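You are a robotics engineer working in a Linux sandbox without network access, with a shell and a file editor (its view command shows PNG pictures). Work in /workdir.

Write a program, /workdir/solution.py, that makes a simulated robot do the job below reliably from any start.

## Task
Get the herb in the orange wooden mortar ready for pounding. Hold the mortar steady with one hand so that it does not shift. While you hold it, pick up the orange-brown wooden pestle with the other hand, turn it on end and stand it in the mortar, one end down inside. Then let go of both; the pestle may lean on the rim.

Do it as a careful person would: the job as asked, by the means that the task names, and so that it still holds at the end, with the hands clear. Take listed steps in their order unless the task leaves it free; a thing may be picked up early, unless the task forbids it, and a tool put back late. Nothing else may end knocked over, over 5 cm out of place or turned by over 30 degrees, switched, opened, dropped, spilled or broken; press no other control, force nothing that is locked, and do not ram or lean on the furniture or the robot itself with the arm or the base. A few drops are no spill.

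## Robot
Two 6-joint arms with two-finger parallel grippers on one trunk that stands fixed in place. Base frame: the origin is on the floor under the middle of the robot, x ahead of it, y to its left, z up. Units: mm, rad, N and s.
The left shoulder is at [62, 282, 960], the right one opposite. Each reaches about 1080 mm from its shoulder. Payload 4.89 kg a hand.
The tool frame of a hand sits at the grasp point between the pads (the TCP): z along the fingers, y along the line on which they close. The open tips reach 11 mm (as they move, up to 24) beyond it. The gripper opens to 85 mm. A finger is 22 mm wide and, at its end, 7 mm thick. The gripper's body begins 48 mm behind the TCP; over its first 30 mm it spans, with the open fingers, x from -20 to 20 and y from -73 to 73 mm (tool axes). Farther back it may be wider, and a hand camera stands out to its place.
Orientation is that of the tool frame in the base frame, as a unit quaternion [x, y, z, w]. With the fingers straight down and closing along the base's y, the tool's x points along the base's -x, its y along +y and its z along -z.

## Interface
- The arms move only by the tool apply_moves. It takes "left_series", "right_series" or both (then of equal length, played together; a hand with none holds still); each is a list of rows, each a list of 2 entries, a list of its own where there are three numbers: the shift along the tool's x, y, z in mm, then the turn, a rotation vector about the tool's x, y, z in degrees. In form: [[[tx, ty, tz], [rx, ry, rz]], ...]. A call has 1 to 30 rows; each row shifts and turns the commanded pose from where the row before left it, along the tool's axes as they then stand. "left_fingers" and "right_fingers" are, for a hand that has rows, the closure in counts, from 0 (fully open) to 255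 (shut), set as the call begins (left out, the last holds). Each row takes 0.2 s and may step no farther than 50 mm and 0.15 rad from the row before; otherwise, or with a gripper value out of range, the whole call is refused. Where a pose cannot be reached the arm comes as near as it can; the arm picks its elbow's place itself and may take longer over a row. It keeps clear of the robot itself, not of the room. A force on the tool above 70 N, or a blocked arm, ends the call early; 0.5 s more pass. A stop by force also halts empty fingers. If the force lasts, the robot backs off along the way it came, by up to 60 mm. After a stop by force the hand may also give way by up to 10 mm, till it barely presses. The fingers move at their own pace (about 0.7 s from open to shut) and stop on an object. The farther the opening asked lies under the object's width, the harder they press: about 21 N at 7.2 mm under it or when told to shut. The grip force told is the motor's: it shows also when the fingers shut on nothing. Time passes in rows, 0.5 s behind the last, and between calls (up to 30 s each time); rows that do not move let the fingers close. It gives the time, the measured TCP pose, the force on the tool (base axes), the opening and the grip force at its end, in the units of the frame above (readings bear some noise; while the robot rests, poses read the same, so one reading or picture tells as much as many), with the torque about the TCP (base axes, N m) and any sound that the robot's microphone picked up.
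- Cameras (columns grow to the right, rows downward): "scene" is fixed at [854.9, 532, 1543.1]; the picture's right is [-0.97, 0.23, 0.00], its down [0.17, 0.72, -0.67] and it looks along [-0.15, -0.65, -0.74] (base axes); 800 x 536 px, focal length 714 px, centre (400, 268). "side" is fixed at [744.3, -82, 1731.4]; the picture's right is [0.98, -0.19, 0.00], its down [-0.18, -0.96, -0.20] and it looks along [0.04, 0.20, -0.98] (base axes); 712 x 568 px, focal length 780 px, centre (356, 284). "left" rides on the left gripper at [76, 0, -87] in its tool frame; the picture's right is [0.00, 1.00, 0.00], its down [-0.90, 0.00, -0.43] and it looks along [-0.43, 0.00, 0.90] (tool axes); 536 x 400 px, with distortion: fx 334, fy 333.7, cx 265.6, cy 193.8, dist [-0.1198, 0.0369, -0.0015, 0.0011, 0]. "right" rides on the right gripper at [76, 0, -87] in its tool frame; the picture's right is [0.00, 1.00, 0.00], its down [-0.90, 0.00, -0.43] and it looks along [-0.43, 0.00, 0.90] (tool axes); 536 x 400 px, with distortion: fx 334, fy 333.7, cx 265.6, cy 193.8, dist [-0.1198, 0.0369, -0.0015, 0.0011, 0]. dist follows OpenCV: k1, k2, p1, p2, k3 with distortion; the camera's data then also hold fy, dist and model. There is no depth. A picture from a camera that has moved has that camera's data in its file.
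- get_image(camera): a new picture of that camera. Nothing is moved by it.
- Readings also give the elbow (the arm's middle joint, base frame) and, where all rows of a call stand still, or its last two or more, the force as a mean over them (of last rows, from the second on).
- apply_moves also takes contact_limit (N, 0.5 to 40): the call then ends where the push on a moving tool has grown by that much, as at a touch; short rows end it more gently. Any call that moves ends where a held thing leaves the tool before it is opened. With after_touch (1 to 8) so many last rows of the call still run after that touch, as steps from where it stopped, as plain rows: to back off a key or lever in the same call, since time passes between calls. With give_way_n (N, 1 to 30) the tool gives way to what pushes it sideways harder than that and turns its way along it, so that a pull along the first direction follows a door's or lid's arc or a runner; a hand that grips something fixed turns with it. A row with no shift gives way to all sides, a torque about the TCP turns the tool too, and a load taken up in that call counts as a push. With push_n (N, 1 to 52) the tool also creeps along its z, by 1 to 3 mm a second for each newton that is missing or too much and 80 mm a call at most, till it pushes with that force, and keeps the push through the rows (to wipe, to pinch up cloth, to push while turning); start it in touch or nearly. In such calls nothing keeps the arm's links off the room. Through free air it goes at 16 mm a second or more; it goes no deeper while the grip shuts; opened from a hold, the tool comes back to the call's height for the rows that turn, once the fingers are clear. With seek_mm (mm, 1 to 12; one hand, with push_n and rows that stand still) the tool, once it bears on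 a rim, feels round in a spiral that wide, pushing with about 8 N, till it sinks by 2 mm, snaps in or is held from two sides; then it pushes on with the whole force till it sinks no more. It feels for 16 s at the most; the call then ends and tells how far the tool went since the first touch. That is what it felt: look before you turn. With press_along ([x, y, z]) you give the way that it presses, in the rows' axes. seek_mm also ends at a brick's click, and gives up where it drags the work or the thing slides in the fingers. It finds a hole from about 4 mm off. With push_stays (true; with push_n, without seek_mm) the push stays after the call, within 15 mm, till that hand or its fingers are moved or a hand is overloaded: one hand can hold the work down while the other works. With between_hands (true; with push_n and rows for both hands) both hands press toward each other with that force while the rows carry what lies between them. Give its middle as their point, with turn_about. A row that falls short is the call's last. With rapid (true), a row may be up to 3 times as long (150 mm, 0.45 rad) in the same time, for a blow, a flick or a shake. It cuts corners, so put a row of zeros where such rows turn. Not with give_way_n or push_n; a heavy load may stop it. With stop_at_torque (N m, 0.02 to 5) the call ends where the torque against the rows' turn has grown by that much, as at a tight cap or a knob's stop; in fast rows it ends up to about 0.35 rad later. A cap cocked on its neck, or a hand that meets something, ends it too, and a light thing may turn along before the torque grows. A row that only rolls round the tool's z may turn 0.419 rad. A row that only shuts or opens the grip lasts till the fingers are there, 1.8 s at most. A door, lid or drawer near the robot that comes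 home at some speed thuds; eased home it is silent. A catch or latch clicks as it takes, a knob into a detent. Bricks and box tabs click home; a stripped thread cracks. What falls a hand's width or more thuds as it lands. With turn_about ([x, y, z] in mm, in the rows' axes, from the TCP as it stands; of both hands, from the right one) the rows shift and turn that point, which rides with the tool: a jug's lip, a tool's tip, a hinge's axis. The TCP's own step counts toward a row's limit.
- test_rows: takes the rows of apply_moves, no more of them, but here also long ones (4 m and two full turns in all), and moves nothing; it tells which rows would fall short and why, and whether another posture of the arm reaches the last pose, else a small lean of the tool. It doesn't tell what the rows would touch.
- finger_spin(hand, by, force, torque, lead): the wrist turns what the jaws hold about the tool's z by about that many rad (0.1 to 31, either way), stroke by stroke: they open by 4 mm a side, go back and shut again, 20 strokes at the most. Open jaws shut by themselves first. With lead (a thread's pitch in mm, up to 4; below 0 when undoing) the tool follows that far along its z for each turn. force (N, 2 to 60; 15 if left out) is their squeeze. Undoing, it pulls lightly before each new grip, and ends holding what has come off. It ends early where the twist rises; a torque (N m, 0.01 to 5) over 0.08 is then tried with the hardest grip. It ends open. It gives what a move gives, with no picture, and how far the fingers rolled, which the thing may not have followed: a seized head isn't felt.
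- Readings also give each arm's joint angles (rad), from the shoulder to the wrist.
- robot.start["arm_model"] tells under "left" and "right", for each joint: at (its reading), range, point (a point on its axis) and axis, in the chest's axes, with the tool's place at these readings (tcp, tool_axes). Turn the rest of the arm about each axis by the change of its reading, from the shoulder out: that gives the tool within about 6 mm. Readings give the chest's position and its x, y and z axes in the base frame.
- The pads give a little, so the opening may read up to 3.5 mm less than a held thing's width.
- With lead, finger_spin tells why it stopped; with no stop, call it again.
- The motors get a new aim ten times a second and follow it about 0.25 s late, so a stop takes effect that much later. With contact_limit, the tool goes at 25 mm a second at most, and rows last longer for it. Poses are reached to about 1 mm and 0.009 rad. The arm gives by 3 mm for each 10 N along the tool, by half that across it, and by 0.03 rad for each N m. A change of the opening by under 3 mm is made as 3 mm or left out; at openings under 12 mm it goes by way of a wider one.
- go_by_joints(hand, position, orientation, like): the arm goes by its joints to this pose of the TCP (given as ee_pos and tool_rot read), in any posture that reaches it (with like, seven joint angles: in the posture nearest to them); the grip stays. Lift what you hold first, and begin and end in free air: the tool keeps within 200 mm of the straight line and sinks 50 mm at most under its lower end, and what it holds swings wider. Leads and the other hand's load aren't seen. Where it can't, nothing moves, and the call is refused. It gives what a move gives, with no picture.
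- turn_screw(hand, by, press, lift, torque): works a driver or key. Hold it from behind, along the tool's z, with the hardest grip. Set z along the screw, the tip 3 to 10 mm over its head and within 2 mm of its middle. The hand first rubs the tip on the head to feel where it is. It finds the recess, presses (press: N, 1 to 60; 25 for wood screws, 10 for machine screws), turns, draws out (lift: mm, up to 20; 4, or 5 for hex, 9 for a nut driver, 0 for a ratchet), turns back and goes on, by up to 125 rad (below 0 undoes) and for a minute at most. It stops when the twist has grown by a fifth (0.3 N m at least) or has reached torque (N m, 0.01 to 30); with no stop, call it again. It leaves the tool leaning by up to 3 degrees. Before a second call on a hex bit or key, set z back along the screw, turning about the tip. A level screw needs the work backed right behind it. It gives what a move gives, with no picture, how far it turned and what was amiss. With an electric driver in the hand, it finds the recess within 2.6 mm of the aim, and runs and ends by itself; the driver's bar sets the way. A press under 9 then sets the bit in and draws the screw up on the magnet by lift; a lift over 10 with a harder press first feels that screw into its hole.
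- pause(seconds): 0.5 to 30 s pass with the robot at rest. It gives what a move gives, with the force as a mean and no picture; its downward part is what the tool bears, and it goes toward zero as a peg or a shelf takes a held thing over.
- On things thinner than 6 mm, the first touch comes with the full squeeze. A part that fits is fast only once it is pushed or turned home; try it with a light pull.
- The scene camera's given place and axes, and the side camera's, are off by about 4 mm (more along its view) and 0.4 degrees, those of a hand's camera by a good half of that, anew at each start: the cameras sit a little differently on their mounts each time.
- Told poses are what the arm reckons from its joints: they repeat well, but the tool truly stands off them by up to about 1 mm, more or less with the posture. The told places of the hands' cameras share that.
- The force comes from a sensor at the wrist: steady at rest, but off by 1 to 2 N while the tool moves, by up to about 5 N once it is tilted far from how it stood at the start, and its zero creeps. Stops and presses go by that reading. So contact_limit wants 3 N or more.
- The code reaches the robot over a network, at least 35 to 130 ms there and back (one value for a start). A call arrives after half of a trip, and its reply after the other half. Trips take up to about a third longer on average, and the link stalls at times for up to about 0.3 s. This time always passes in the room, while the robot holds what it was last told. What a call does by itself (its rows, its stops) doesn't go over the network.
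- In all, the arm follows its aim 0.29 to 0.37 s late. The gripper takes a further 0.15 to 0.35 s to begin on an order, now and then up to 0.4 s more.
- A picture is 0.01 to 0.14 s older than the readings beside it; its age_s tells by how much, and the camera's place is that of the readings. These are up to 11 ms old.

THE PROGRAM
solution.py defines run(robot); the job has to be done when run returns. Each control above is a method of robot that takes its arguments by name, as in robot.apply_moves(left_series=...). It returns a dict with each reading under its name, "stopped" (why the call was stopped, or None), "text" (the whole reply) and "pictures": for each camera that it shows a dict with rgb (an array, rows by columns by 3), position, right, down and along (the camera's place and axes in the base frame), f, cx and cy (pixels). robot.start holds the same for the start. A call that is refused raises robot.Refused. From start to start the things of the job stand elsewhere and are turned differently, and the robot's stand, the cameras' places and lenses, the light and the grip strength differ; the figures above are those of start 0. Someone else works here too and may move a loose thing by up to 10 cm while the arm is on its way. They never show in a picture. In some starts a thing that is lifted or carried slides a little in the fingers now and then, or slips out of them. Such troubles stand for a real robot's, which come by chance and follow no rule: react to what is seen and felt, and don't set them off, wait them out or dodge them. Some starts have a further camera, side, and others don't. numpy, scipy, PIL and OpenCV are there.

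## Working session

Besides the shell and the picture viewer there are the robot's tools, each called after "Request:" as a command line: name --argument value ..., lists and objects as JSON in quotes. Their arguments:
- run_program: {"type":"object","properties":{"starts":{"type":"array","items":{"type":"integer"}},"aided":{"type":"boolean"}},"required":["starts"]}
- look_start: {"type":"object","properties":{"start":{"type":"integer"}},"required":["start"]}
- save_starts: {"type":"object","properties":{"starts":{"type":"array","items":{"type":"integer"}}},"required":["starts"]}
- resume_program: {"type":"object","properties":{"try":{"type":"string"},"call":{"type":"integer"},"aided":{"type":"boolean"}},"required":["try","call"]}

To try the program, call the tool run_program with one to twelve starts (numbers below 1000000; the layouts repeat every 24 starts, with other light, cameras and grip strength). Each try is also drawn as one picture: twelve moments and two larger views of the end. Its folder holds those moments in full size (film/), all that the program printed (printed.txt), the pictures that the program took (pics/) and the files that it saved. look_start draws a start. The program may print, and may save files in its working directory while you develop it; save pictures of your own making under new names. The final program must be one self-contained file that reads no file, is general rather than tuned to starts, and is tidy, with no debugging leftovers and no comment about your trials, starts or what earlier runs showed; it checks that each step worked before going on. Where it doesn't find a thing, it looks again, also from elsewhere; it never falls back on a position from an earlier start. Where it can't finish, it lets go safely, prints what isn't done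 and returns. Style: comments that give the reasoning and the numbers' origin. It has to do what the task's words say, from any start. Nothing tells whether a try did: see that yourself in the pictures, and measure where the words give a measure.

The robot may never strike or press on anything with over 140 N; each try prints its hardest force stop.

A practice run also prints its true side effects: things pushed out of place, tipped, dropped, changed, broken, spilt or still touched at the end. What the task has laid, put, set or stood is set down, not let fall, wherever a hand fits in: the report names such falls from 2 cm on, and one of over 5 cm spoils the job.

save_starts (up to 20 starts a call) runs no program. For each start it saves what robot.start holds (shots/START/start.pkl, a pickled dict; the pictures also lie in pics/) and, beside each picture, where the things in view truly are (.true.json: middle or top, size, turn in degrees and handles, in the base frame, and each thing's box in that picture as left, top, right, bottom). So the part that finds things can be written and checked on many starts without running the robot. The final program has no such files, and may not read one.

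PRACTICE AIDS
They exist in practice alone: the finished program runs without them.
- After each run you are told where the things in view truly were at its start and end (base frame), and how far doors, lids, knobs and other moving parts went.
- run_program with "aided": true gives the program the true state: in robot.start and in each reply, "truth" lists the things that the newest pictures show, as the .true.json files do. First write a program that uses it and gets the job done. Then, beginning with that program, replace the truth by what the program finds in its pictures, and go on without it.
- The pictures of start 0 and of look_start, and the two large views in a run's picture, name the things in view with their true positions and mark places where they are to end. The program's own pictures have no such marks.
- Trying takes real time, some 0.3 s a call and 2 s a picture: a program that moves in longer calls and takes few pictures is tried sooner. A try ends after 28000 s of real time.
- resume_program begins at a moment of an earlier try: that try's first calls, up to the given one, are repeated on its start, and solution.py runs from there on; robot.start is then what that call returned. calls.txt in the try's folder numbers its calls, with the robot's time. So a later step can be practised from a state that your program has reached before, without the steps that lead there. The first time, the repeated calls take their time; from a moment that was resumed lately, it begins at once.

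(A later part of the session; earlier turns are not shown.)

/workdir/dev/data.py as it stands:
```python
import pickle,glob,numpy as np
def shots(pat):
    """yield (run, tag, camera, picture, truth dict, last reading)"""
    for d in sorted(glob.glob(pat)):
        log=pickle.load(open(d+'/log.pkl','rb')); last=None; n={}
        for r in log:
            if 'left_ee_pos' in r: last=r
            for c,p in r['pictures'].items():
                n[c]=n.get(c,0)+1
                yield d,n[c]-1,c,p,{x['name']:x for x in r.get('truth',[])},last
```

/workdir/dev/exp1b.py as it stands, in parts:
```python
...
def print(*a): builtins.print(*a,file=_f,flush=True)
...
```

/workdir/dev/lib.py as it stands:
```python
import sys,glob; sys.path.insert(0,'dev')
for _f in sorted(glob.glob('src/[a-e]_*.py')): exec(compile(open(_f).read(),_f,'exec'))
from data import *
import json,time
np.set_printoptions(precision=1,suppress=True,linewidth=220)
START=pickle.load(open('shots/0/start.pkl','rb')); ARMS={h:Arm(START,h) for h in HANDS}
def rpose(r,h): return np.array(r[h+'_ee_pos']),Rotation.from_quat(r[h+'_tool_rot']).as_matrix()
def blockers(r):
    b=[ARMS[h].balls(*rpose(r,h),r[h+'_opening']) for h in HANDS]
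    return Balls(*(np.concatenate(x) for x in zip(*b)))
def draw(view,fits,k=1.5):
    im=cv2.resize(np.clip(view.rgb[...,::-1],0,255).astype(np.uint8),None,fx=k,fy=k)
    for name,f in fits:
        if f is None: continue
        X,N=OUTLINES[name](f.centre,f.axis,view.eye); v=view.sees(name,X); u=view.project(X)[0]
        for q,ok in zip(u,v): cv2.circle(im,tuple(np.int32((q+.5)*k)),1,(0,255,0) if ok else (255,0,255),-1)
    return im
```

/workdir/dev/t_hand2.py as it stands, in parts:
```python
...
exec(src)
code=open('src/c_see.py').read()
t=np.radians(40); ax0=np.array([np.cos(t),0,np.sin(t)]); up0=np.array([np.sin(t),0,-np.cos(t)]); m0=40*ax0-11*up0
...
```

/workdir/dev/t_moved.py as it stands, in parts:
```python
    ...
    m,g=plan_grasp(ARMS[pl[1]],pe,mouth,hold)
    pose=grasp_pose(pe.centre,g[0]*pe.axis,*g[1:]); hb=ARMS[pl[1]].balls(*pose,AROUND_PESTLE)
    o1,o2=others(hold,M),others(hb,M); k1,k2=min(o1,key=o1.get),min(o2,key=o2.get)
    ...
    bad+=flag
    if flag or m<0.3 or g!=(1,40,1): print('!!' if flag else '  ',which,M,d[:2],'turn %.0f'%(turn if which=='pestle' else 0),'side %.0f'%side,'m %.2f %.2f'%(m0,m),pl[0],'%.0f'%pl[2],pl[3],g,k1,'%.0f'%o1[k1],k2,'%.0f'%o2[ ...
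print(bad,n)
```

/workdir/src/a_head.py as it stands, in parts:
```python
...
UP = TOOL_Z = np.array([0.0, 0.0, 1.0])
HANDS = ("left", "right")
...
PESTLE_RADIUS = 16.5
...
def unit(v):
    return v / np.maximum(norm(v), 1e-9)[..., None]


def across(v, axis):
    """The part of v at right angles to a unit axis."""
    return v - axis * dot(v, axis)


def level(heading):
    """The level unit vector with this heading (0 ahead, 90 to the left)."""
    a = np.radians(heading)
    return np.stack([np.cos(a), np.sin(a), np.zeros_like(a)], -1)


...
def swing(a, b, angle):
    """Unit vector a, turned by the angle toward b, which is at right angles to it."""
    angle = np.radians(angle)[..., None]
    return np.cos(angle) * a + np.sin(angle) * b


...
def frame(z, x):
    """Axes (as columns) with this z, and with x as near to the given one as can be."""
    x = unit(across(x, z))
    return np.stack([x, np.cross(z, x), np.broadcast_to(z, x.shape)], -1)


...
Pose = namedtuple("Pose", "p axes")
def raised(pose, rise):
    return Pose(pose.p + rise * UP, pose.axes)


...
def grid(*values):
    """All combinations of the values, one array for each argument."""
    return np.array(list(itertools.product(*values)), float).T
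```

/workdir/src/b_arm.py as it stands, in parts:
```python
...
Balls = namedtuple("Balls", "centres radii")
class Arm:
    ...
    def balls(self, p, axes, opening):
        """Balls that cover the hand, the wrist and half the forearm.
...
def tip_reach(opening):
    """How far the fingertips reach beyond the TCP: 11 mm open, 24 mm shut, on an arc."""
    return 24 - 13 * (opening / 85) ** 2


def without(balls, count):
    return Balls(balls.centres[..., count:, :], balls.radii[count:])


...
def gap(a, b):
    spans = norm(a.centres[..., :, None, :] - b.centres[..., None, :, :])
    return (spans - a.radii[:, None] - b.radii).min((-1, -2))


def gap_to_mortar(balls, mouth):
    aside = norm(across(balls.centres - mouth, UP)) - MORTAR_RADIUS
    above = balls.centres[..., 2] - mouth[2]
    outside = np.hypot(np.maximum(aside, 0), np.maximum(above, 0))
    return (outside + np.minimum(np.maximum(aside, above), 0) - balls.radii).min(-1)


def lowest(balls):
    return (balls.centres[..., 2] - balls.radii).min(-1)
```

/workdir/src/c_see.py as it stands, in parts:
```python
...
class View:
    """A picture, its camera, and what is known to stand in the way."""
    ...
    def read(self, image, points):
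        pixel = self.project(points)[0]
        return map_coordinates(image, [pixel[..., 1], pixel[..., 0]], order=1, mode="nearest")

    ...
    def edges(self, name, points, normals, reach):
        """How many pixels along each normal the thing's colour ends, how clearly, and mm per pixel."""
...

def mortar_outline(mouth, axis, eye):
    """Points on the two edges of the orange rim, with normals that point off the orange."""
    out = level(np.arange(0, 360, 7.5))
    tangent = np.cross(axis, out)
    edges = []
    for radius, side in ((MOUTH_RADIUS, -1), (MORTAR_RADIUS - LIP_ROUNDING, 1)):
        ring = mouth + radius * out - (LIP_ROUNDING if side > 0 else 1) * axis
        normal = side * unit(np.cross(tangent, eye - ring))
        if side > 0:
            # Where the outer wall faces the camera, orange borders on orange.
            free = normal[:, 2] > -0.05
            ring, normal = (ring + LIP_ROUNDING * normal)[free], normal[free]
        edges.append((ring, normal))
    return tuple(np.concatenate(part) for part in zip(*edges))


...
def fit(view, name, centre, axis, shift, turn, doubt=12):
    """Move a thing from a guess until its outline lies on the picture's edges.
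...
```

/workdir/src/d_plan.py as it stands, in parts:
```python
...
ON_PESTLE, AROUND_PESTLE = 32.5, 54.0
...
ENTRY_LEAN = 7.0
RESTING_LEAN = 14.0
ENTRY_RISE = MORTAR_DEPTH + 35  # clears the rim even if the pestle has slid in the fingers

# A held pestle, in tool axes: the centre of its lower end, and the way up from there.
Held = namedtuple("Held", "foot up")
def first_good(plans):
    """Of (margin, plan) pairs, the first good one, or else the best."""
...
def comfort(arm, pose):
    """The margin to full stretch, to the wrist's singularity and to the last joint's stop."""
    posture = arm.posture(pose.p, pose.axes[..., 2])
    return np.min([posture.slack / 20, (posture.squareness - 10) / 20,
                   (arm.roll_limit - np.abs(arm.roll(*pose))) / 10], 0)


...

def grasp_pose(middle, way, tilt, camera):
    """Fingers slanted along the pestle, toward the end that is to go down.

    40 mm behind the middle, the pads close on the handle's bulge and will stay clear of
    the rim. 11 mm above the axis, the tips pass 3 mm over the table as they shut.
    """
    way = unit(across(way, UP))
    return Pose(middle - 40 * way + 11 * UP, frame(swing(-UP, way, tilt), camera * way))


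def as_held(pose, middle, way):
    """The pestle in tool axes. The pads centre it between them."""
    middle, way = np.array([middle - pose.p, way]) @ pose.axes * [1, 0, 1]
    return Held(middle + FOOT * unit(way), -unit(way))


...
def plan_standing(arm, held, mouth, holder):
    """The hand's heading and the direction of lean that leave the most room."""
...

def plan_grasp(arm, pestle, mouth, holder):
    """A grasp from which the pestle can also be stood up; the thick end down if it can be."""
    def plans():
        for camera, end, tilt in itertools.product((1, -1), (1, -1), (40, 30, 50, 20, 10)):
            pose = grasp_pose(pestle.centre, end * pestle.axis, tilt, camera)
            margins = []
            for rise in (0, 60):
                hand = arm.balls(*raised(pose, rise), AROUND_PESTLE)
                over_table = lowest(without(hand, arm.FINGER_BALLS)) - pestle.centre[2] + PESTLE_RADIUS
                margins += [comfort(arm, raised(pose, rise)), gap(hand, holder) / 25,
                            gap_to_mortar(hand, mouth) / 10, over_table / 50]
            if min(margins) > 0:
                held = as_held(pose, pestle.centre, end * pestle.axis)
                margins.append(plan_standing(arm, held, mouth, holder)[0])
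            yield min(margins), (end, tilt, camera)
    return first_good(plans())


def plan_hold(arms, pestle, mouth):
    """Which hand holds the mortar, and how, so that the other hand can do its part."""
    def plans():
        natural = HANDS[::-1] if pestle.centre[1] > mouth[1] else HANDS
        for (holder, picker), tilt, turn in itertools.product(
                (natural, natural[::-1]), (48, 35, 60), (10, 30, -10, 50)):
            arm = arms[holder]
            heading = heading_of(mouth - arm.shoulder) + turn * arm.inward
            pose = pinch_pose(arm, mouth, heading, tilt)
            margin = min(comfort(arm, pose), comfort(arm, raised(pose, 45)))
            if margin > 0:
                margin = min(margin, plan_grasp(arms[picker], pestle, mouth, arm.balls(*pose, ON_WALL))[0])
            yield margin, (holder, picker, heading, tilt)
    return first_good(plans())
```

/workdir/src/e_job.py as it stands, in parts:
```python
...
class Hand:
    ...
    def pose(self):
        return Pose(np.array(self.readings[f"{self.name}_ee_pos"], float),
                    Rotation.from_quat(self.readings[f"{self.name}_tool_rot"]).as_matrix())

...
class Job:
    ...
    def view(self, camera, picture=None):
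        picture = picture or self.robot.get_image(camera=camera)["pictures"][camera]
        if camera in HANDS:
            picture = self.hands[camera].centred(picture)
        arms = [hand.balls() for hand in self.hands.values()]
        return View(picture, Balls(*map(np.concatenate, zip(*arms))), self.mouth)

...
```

View /workdir/pics/fing.png

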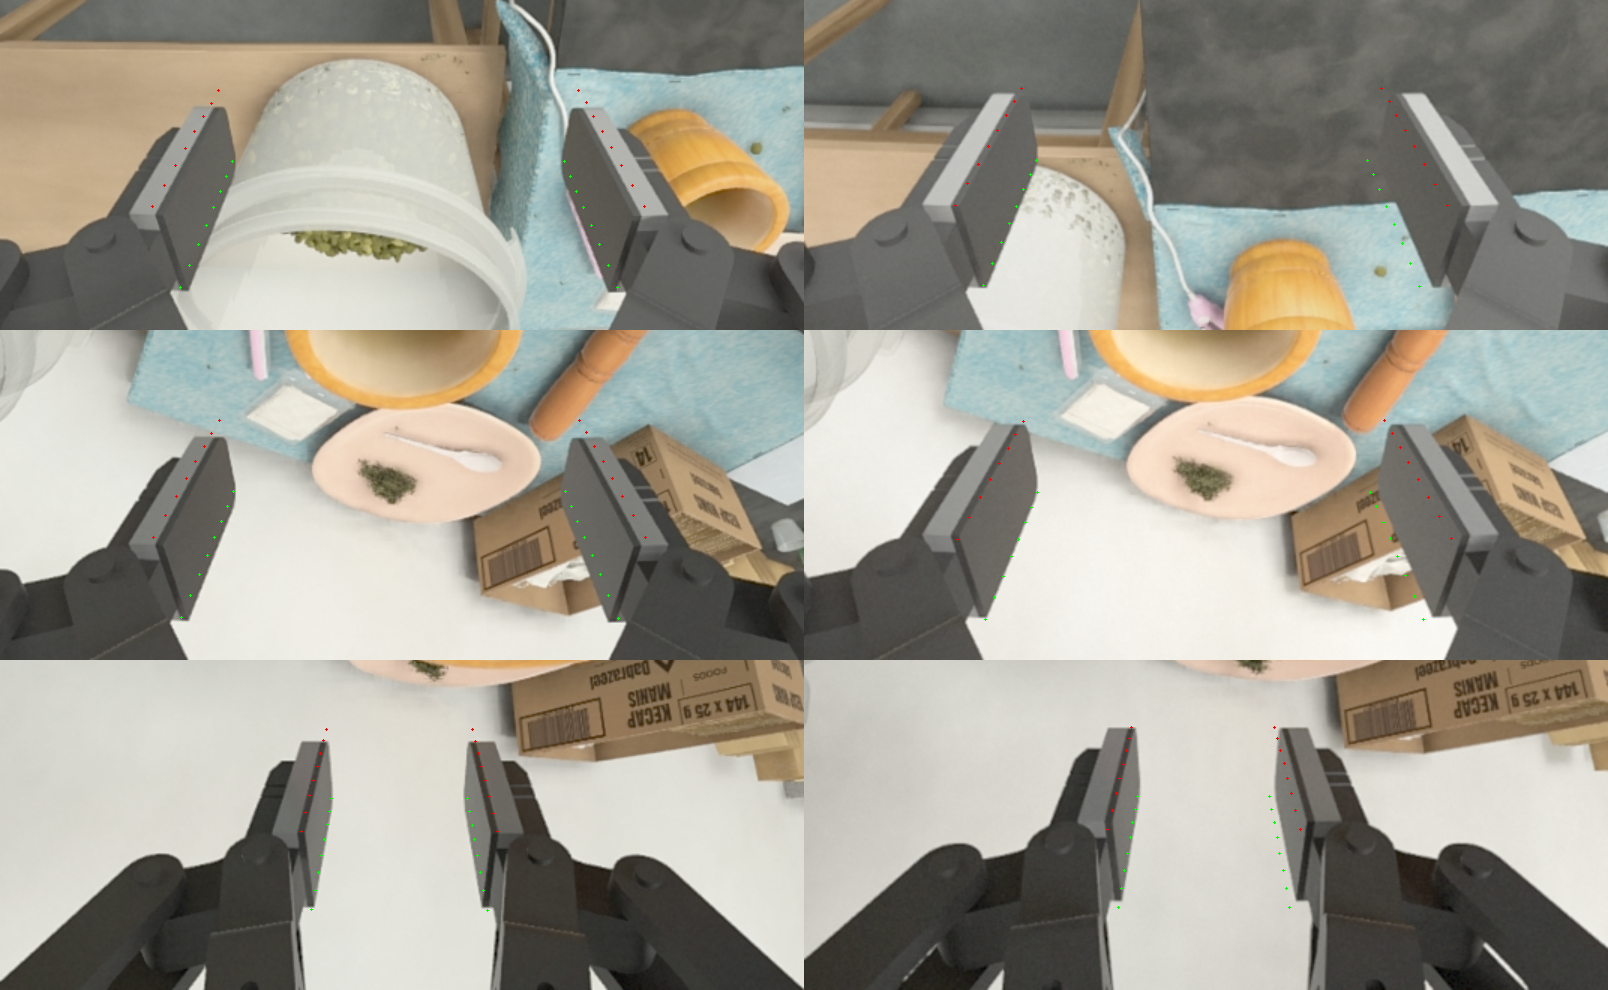

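```bash
cd /workdir; cat > dev/t_cal.py <<'E'
exec(open('dev/lib.py').read())
def tip_reach(opening): return 24.3-57.1+np.sqrt(57.1**2-(opening/2-4.9)**2)
ERR=grid(np.arange(-6,6.1,.5),np.arange(-6,6.1,.5),np.arange(-9,9.1,1)).T
def pad_contrast(view,pose,opening):
    tip,half=tip_reach(opening),opening/2
    corners=np.array([(11,half+7,tip),(11,half,tip),(-11,half,tip),(-11,half,tip-37)])
    light=np.log(cv2.GaussianBlur(view.rgb.mean(-1),(0,0),0.8)+20)
    total=0
    for side in (1,-1):
        c=pose.p+(corners*[1,side,1])@pose.axes.T
        pts=np.linspace(c[:-1],c[1:],8)[1:-1]
        out=side*0.4*unit(np.cross(np.diff(c,axis=0),pts-view.eye))
        pts=pts-(ERR@view.axes)[:,None,None]
        total=total+np.tanh(2*(view.read(light,pts+out)-view.read(light,pts-out))).sum((1,2))
    return total
def est(score):
    s=score-0.5*((ERR/[1.5,1.5,3])**2).sum(1)*0.3
    w=np.exp(s-s.max()); return w@ERR/w.sum()
rows={'m0':[],'m1':[],'m0c':[],'m1c':[],'p0':[],'p1':[],'p0c':[],'p1c':[]}; per={}
NB=Balls(np.zeros((0,3)),np.zeros(0))
for d in sorted(glob.glob('runs/0[01][0789]_start*')):
    try: L=pickle.load(open(d+'/log.pkl','rb'))
    except Exception: continue
    acc={h:0 for h in HANDS}; last=None; n={h:0 for h in HANDS}; line=d[5:]
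    for r in L:
        if 'left_ee_pos' in r: last=r
        for h in HANDS:
            if h not in r['pictures']: continue
            p=r['pictures'][h]; v=View(p,blockers(last)); o=last[h+'_opening']
            t0=time.time(); sc=pad_contrast(v,Pose(*rpose(last,h)),o); acc[h]=acc[h]+sc; e=est(acc[h]); n[h]+=1
            per.setdefault((h,n[h]),[]).append(np.append(est(sc),sc.max())); per.setdefault((h,n[h],'acc'),[]).append(e)
            T={x['name']:x for x in r.get('truth',[])}
            if n[h] in (2,3):
                for tag in ('','c'):
                    if tag: v.eye=v.eye+e@v.axes
                    if h=='right' and 'wooden mortar' in T:
                        tr=np.array(T['wooden mortar']['centre'])+[0,0,56]; f=fit(v,'mortar',tr,UP,np.eye(3)/30,np.eye(3)*1000); rows['m%d'%(n[h]-2)+tag].append(f.centre-tr)
                    if h=='left' and 'wooden pestle' in T:
                        tr=np.array(T['wooden pestle']['centre'])+[0,0,.5]; f=fit(v,'pestle',tr,level(16.),np.diag([1/30,1/30,1/2]),np.diag([2,2,25])); rows['p%d'%(n[h]-2)+tag].append(f.centre-tr)
                if n[h]==3: line+=f' {h} {e}'
    print(line,flush=True)
print('t',time.time()-t0)
for k,v in rows.items(): v=np.array(v); print(k,len(v),'mean',v.mean(0),'sd',v.std(0),'max',np.abs(v-v.mean(0)).max(0))
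for k,v in sorted(per.items(),key=str):
    if len(k)==2 and k[1]<=5:
        v=np.array(v); ref=np.array(per[(k[0],3,'acc')])
        if len(v)==len(ref): print(k,'mean',v.mean(0),'vs acc3 mean',(v[:,:3]-ref).mean(0),'sd',(v[:,:3]-ref).std(0))
E
time python dev/t_cal.py
```

```text
007_start0 right [5.3 0.4 1.9] left [-2.   0.7  1.6]
007_start3 right [-2.8  3.1  0. ] left [-3.3 -1.7  2.6]
008_start3 right [-2.1  3.1 -0.4] left [-3.6 -2.   2.1]
008_start4 right [-3.2  4.2 -0.6] left [-3.8  0.2  2.4]
008_start40 right [-3.2 -0.7  1.6] left [-2.2  0.3  1.7]
008_start41 right [-4.8  0.9 -1.5] left [-4.5 -1.8  0.7]
008_start42 right [ 4.7  1.8 -1.2] left [0.6 0.2 0.6]
008_start43 right [0.  1.4 2.7] left [ 2.  -0.2  1.9]
008_start44 right [-3.4  0.4  1.8] left [-0.8  1.3 -0.1]
008_start45 right [4.  0.3 1.1] left [ 2.2 -2.   0.2]
010_start3 right [-2.9  1.   0.6] left [-3.4 -1.9  2.6]
010_start46 right [2.9 2.1 1.4] left [-1.8 -0.3  3.4]
010_start47 right [-0.8  3.6  2.1] left [-2.  -0.1  3.7]
010_start48 right [0.8 0.8 2.7] left [ 0.6 -0.9  2.8]
010_start49 right [-4.   2.4  3.3] left [-2.8 -1.4  0.9]
010_start50 right [-1.1  2.5  1.6] left [-3.8  0.7  0.4]
010_start51 right [ 4.7  5.3 -0.9] left [-3.3  4.8 -1.2]
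010_start52 right [3.7 2.3 2.1] left [-2.7 -0.7  2.6]
010_start53 right [-4.1  2.6 -0. ] left [-1.  -0.9  2.9]
010_start54 right [3.3 0.3 1.2] left [-1.  -0.6  1.7]
010_start55 right [2.4 0.5 2. ] left [-2.5  3.5  1.7]
010_start56 right [-3.8  2.1  0.4] left [ 1.1  0.9 -0.5]
t 0.11608648300170898
m0 22 mean [-1.7 -1.4 -0.1] sd [1.8 1.6 2.4] max [4.2 4.2 6.7]
m1 22 mean [-1.5 -1.7 -0.7] sd [2.  1.5 2.2] max [4.2 4.5 5.7]
m0c 22 mean [-1.  -0.8  0.3] sd [2.8 3.2 2.2] max [9.2 7.4 6.3]
m1c 22 mean [-0.1 -1.2  0.8] sd [2.6 4.1 2.5] max [4.9 7.2 5.9]
p0 22 mean [-0.8  0.5  0.1] sd [1.8 1.5 2.1] max [3.6 3.8 4.5]
p1 22 mean [-0.3  0.6 -0.3] sd [1.9 1.4 2.1] max [3.9 3.6 5.2]
p0c 22 mean [-0.3  1.8 -0.9] sd [1.5 2.3 1.8] max [3.  5.  4.3]
p1c 22 mean [-0.5  2.3 -1.2] sd [1.8 2.9 2.1] max [3.3 7.1 5.2]
('left', 1) mean [ 0.3 -0.9  1.6  8. ] vs acc3 mean [ 2.  -0.8  0. ] sd [2.5 0.8 2.1]
('left', 2) mean [-1.   0.6  0.7  3. ] vs acc3 mean [ 0.7  0.7 -0.9] sd [1.4 1.5 1.1]
('left', 3) mean [-1.   0.5  0.5  2.8] vs acc3 mean [ 0.7  0.6 -1.1] sd [1.3 1.4 1.1]
('left', 4) mean [0.8 0.3 0.7 6.1] vs acc3 mean [ 2.5  0.4 -0.8] sd [2.3 2.  1.3]
('left', 5) mean [0.5 0.4 0.6 6. ] vs acc3 mean [ 2.3  0.5 -1. ] sd [2.4 2.  1.2]
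('right', 1) mean [-0.3  0.3  0.8  6.9] vs acc3 mean [-0.1 -1.5 -0.2] sd [3.1 1.3 1.7]
('right', 2) mean [ 0.   0.9 -0.6  2.5] vs acc3 mean [ 0.2 -1.  -1.6] sd [2.4 1.6 1.4]
('right', 3) mean [-0.8  1.2  1.   3.8] vs acc3 mean [-0.6 -0.6  0. ] sd [2.1 1.5 1.3]
('right', 4) mean [-0.6  1.6  0.9  3.9] vs acc3 mean [-0.4 -0.3 -0.1] sd [1.9 1.4 1.2]
real	0m36.737s
user	0m34.327s
sys	0m2.478s
```

```bash
cd /workdir; sed -i 's/out=side\*0.4/out=-side*0.4/' dev/t_cal.py; time python dev/t_cal.py
```

```text
007_start0 right [-0.9 -1.1 -1.1] left [-1.  -2.1 -3. ]
007_start3 right [ 1.4  1.5 -1.1] left [ 1.5 -1.8  2.8]
008_start3 right [ 1.3  1.5 -1. ] left [ 1.5 -1.7  2.7]
008_start4 right [ 2.9 -2.9 -2.8] left [ 2.1 -3.3  1. ]
008_start40 right [4. 0. 2.] left [-0.5 -2.4 -0.7]
008_start41 right [ 2.   2.5 -0.6] left [ 1.4 -0.3  6. ]
008_start42 right [-2.  -0.9  0.6] left [-0.5  1.4  1.8]
008_start43 right [-1.   0.5  5.1] left [-2.3  0.9  0.4]
008_start44 right [0.5 0.7 2.5] left [ 1.   2.  -3.5]
008_start45 right [-2.5 -1.9  2.1] left [-0.  -1.4 -0.4]
010_start3 right [ 1.   1.5 -1.9] left [ 1.5 -2.1  2.9]
010_start46 right [-0.5 -1.4  3.2] left [ 0.1 -0.4  4.6]
010_start47 right [0.5 0.9 1.2] left [ 1.3 -1.4  4.7]
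010_start48 right [-0.1 -0.8  1.4] left [-0.5  0.2  7.2]
010_start49 right [ 1.  -3.5  5.8] left [ 1.  -0.7  2.2]
010_start50 right [0.1 0.8 1.1] left [3.  0.8 2. ]
010_start51 right [ 0.3 -4.  -2.9] left [0.8 2.7 0.7]
010_start52 right [-1.   1.2  1.4] left [ 1.  -2.7 -0.3]
010_start53 right [ 1.  -0.2 -0.8] left [ 1.1 -2.7  1.4]
010_start54 right [-0.6  1.   2.4] left [ 0.1 -1.5  3.1]
010_start55 right [-0.  -2.6  1.1] left [ 0.4 -0.5  2.1]
010_start56 right [ 1.  0. -3.] left [-1.   1.6 -2.6]
t 0.11443734169006348
m0 22 mean [-1.7 -1.4 -0.1] sd [1.8 1.6 2.4] max [4.2 4.2 6.7]
m1 22 mean [-1.5 -1.7 -0.7] sd [2.  1.5 2.2] max [4.2 4.5 5.7]
m0c 22 mean [-1.7 -1.1  0.6] sd [0.5 0.6 1.1] max [1.1 1.3 2.4]
m1c 22 mean [-1.2 -1.1 -1.2] sd [0.8 0.8 1.1] max [2.3 1.4 2.8]
p0 22 mean [-0.8  0.5  0.1] sd [1.8 1.5 2.1] max [3.6 3.8 4.5]
p1 22 mean [-0.3  0.6 -0.3] sd [1.9 1.4 2.1] max [3.9 3.6 5.2]
p0c 22 mean [ 0.5  0.6 -0.9] sd [0.9 0.9 0.5] max [2.  2.  1.2]
p1c 22 mean [ 0.7  0.3 -1.2] sd [0.8 0.5 0.8] max [2.  1.5 2.1]
('left', 1) mean [ 0.3 -0.6  1.1 14.2] vs acc3 mean [-0.2  0.1 -0.5] sd [1.3 1.3 1.1]
('left', 2) mean [ 0.6 -0.7  1.4 17.6] vs acc3 mean [ 0.   0.  -0.2] sd [0.2 0.8 0.4]
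('left', 3) mean [ 0.6 -0.8  1.5 16.7] vs acc3 mean [ 0.1 -0.1 -0.1] sd [0.1 0.7 0.4]
('left', 4) mean [ 0.5 -2.8  2.4 17.9] vs acc3 mean [-0.  -2.1  0.8] sd [0.8 1.1 1.5]
('left', 5) mean [ 0.6 -2.8  2.2 17.8] vs acc3 mean [ 0.1 -2.1  0.6] sd [0.9 1.2 1.6]
('right', 1) mean [ 0.2  0.5 -0.3 16.1] vs acc3 mean [-0.2  0.8 -1. ] sd [0.3 0.8 1.1]
('right', 2) mean [ 0.8 -0.8 -1.2 17.6] vs acc3 mean [ 0.4 -0.5 -1.8] sd [0.4 0.7 1.3]
('right', 3) mean [ 0.5 -1.1  1.7 28. ] vs acc3 mean [ 0.1 -0.8  1. ] sd [0.2 0.7 1. ]
('right', 4) mean [ 0.3 -1.5  2.  27.8] vs acc3 mean [-0.1 -1.2  1.3] sd [0.3 0.7 1.3]
real	0m35.694s
user	0m33.223s
sys	0m2.620s
```

```bash
cd /workdir; cp -r src dev/src_v1; python - <<'E'
import re
def sub(path, old, new):
    s=open(path).read(); assert s.count(old)==1,(path,old,s.count(old)); open(path,'w').write(s.replace(old,new))

sub('src/b_arm.py','''    """How far the fingertips reach beyond the TCP: 11 mm open, 24 mm shut, on an arc."""
    return 24 - 13 * (opening / 85) ** 2
''','''    """How far the tips reach beyond the TCP: 11 mm open, 24 mm shut, on an arc of 57 mm."""
    return 24.3 - 57 + np.sqrt(57 ** 2 - (opening / 2 - 5) ** 2)
''')

sub('src/c_see.py','''def mortar_outline(''','''# The errors that a hand camera's told place may have: right, down and along its view.
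CAMERA_ERRORS = grid(np.arange(-6, 6.1, 0.6), np.arange(-6, 6.1, 0.6), np.arange(-11, 11.1)).T
CAMERA_SPREAD = np.array([2.5, 2.5, 5])


def pad_evidence(view, pose, opening):
    """For each camera error, how well the dark pads' outline then lies on dark-to-light edges."""
    tip, half = tip_reach(opening), opening / 2
    corners = np.array([(11, half + 7, tip), (11, half, tip), (-11, half, tip), (-11, half, tip - 37)])
    light = np.log(cv2.GaussianBlur(view.rgb.mean(-1), (0, 0), 0.8) + 20)
    evidence = 0
    for side in (1, -1):
        path = pose.p + (corners * [1, side, 1]) @ pose.axes.T
        points = np.linspace(path[:-1], path[1:], 8)[1:-1]
        out = 0.4 * side * unit(np.cross(points - view.eye, np.diff(path, axis=0)))  # about a pixel
        points = points - (CAMERA_ERRORS @ view.axes)[:, None, None]
        step = view.read(light, points + out) - view.read(light, points - out)
        evidence += np.tanh(2 * step).sum((1, 2))
    return evidence


def mortar_outline(''')

s=open('src/d_plan.py').read()
a=s.index('def grasp_pose'); b=s.index('def as_held')
s=s[:a]+'''def grasp_pose(pestle, grasp):
    """Fingers slanted along the pestle, toward the end that is to go down.

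    11 mm above the axis, the tips pass 2 to 3 mm over the table as they shut.
    """
    way = unit(across(grasp.end * pestle.axis, UP))
    return Pose(pestle.centre - grasp.behind * way + 11 * UP,
                frame(swing(-UP, way, grasp.tilt), grasp.camera * way))


'''+s[b:]
s=s.replace('''def as_held(pose, middle, way):
    """The pestle in tool axes. The pads centre it between them."""
    middle, way = np.array([middle - pose.p, way]) @ pose.axes * [1, 0, 1]
''','''def as_held(pose, pestle, grasp):
    """The pestle in tool axes. The pads centre it between them."""
    middle, way = np.array([pestle.centre - pose.p, grasp.end * pestle.axis]) @ pose.axes * [1, 0, 1]
''')
s=s.replace('''# A held pestle,''','''# behind: how far from the pestle's middle, away from the end that is to go down.
# camera: 1 with the hand's camera toward that end, else -1. end: 1 for the thick one, else -1.
Grasp = namedtuple("Grasp", "behind camera end tilt")

# A held pestle,''')
a=s.index('def plan_grasp'); b=s.index('def plan_hold')
s=s[:a]+'''def plan_grasp(arm, pestle, mouth, holder):
    """A grasp from which the pestle can also be stood up, thick end down if it can be.

    40 mm behind the middle, the pads close on the handle's bulge and will stay clear of the
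    rim. Where the mortar is too near for that, a grasp of the other half still serves to
    lay the pestle down farther off; it counts for a tenth.
    """
    def plans():
        options = itertools.product((40, -20, -55), (1, -1), (1, -1), (40, 30, 50, 20, 10))
        for grasp in itertools.starmap(Grasp, options):
            pose, margins = grasp_pose(pestle, grasp), []
            for rise in (0, 60):
                hand = arm.balls(*raised(pose, rise), AROUND_PESTLE)
                over_table = lowest(without(hand, arm.FINGER_BALLS)) - pestle.centre[2] + PESTLE_RADIUS
                margins += [comfort(arm, raised(pose, rise)), gap(hand, holder) / 25,
                            gap_to_mortar(hand, mouth) / 10, over_table / 50]
            lifting, standing = min(margins), -np.inf
            if lifting > 0 and grasp.behind > 0:
                standing = plan_standing(arm, as_held(pose, pestle, grasp), mouth, holder)[0]
            yield max(min(lifting, standing), lifting / 10), grasp
    return first_good(plans())


'''+s[b:]
s=s.replace("RESTING_LEAN = 14.0","RESTING_LEAN = 15.5  # where the shaft meets the rim")
open('src/d_plan.py','w').write(s)

s=open('dev/t_moved.py').read()
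s=s.replace("grasp_pose(pe.centre,g[0]*pe.axis,*g[1:])","grasp_pose(pe,g)").replace("g!=(1,40,1)","g!=(40,1,1,40)").replace("pl[3],g,","pl[3],tuple(g),")
open('dev/t_moved.py','w').write(s)
E
time python dev/t_moved.py
```

```text
   pestle [ 896 -124] [ -6.6 -51.3] turn -23 side 71 m 0.85 0.98 right 29 48 (40, -1, 1, 30) bucket 36 scale 112 t 0.8
   mortar [896 -74] [-23.7  73.3] turn 0 side 33 m 0.14 0.14 right 37 48 (-20, 1, 1, 10) bucket 81 plate 59 t 1.1
!! mortar [ 946. -124.] [13.5 93.5] turn 0 side 23 m -0.11 -0.11 right 33 48 (-55, 1, 1, 30) bucket 73 plate 22 t 0.8
   pestle [ 946. -124.] [-27.3  45.4] turn -24 side 163 m 0.85 0.93 right 28 48 (40, -1, 1, 30) bucket 37 box 84 t 0.2
!! mortar [ 946. -124.] [10.9 89.2] turn 0 side 27 m -0.06 -0.06 right 33 48 (-55, 1, 1, 30) bucket 75 plate 22 t 0.8
   mortar [896 -74] [-12.3  81.7] turn 0 side 28 m 0.13 0.13 right 37 48 (-55, 1, 1, 20) bucket 72 plate 24 t 1.1
   mortar [ 946. -124.] [-8.1 64.9] turn 0 side 45 m 0.09 0.09 right 32 48 (-55, 1, 1, 40) bucket 89 plate 21 t 4.0
   pestle [ 946. -124.] [-45.  -66.3] turn 29 side 36 m 0.85 0.01 right 28 48 (-55, 1, 1, 50) bucket 37 plate 69 t 0.0
   mortar [ 946. -124.] [-67.6  62. ] turn 0 side 38 m 0.65 0.65 right 34 48 (40, 1, 1, 10) sealer 111 box 100 t 0.2
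   mortar [896 -74] [-23.2  81.9] turn 0 side 25 m 0.13 0.13 right 38 48 (-55, 1, 1, 20) bucket 80 plate 24 t 1.1
   pestle [ 896 -124] [-42.4  34.5] turn -30 side 144 m 0.85 0.98 right 29 48 (40, -1, 1, 30) bucket 36 box 99 t 0.3
   mortar [896 -74] [13.4 76.7] turn 0 side 40 m 0.12 0.12 right 36 48 (-55, 1, 1, 20) bucket 54 plate 24 t 5.1
   pestle [ 896 -124] [-17.8 -83.8] turn 0 side 34 m 0.85 0.01 right 29 48 (-55, 1, 1, 20) bucket 36 scale 37 t 0.0
   pestle [896 -74] [-51.8  79.7] turn -18 side 200 m 0.85 0.99 right 32 48 (40, -1, 1, 30) bucket 34 box 101 t 0.4
   mortar [ 946. -124.] [-69.7  41.8] turn 0 side 58 m 0.99 0.99 right 32 48 (40, 1, 1, 30) sealer 100 plate 113 t 0.5
!! pestle [ 946. -124.] [ -8.5 -78.8] turn 1 side 35 m 0.85 -0.04 right 28 48 (-55, 1, 1, 40) bucket 37 scale 39 t 0.0
!! mortar [ 946. -124.] [18.6 88.8] turn 0 side 29 m -0.05 -0.05 right 33 48 (40, 1, 1, 50) bucket 69 plate 110 t 0.8
   pestle [ 946. -124.] [-19.1  67.3] turn -16 side 189 m 0.85 0.93 right 28 48 (40, -1, 1, 30) bucket 37 box 74 t 0.9
   mortar [896 -74] [-42.8  67.1] turn 0 side 34 m 0.14 0.14 right 38 48 (-20, 1, 1, 10) bucket 96 plate 59 t 1.1
   mortar [ 946. -124.] [-13.   86.6] turn 0 side 23 m 0.02 0.02 right 34 48 (-55, 1, 1, 40) scale 91 plate 21 t 1.0
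   mortar [896 -74] [12.6 72.1] turn 0 side 44 m 0.41 0.41 right 36 48 (40, 1, 1, 50) bucket 54 plate 110 t 12.0
   mortar [896 -74] [-10.7  80.1] turn 0 side 30 m 0.13 0.13 right 37 48 (-55, 1, 1, 20) bucket 71 plate 24 t 1.1
   mortar [ 896 -124] [ 1.1 62.9] turn 0 side 50 m 0.48 0.48 right 33 48 (40, 1, 1, 50) bucket 78 plate 110 t 11.2
   pestle [ 946. -124.] [ -6.5 -66. ] turn 0 side 48 m 0.85 0.48 right 28 48 (40, 1, 1, 50) bucket 37 scale 88 t 0.7
   mortar [896 -74] [-16.9  57.4] turn 0 side 50 m 0.17 0.17 right 36 48 (40, 1, 1, 50) bucket 77 plate 110 t 4.6
   mortar [ 896 -124] [-1.  71.2] turn 0 side 41 m 0.12 0.12 right 34 48 (-55, 1, 1, 30) bucket 80 plate 22 t 1.1
   mortar [ 896 -124] [-20.9  74.6] turn 0 side 32 m 0.12 0.12 right 34 48 (-55, 1, 1, 30) bucket 95 plate 22 t 1.2
   pestle [ 896 -124] [-35.3 -77.8] turn 24 side 27 m 0.85 0.12 right 29 48 (-55, 1, 1, 30) bucket 36 scale 60 t 0.0
   mortar [ 896 -124] [-15.4  89.4] turn 0 side 20 m 0.11 0.11 right 35 48 (-55, 1, 1, 20) bucket 90 plate 24 t 1.2
   pestle [ 946. -124.] [-39.9 -59.9] turn -34 side 48 m 0.85 0.93 right 28 48 (40, -1, 1, 30) bucket 37 scale 145 t 0.2
4 120
real	1m38.597s
user	1m22.508s
sys	0m16.240s
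```

```bash
cd /workdir; sed -i 's/itertools.product((40, -20, -55), (1, -1), (1, -1), (40, 30, 50, 20, 10))/itertools.product((40, -20, -50, -72), (1, -1), (1, -1), (40, 30, 50, 20, 10, 60))/' src/d_plan.py; (python dev/t_moved.py 0 | grep -E '^!!|^[0-9]| 60\)' > /tmp/a &  python dev/t_moved.py 1 | grep -E '^!!|^[0-9]| 60\)' > /tmp/b; wait); cat /tmp/a /tmp/b
```

```text
!! mortar [ 946. -124.] [13.5 93.5] turn 0 side 23 m -0.06 -0.06 right 33 48 (-72, 1, 1, 30) bucket 73 plate 7 t 1.4
!! mortar [ 946. -124.] [10.9 89.2] turn 0 side 27 m -0.01 -0.01 right 33 48 (-72, 1, 1, 40) bucket 75 plate 5 t 1.4
   mortar [ 946. -124.] [-8.1 64.9] turn 0 side 45 m 0.09 0.09 right 32 48 (40, 1, 1, 60) bucket 89 plate 109 t 6.1
!! pestle [ 946. -124.] [ -8.5 -78.8] turn 1 side 35 m 0.85 -0.04 right 28 48 (40, 1, 1, 60) bucket 37 scale 84 t 0.1
!! mortar [ 946. -124.] [18.6 88.8] turn 0 side 29 m -0.03 -0.03 right 33 48 (40, 1, 1, 60) bucket 69 plate 109 t 1.4
4 120
!! pestle [ 946. -124.] [-20.8 -92.8] turn 12 side 18 m 0.85 -0.10 right 28 48 (-72, 1, 1, 50) bucket 37 scale 32 t 0.1
1 120
```

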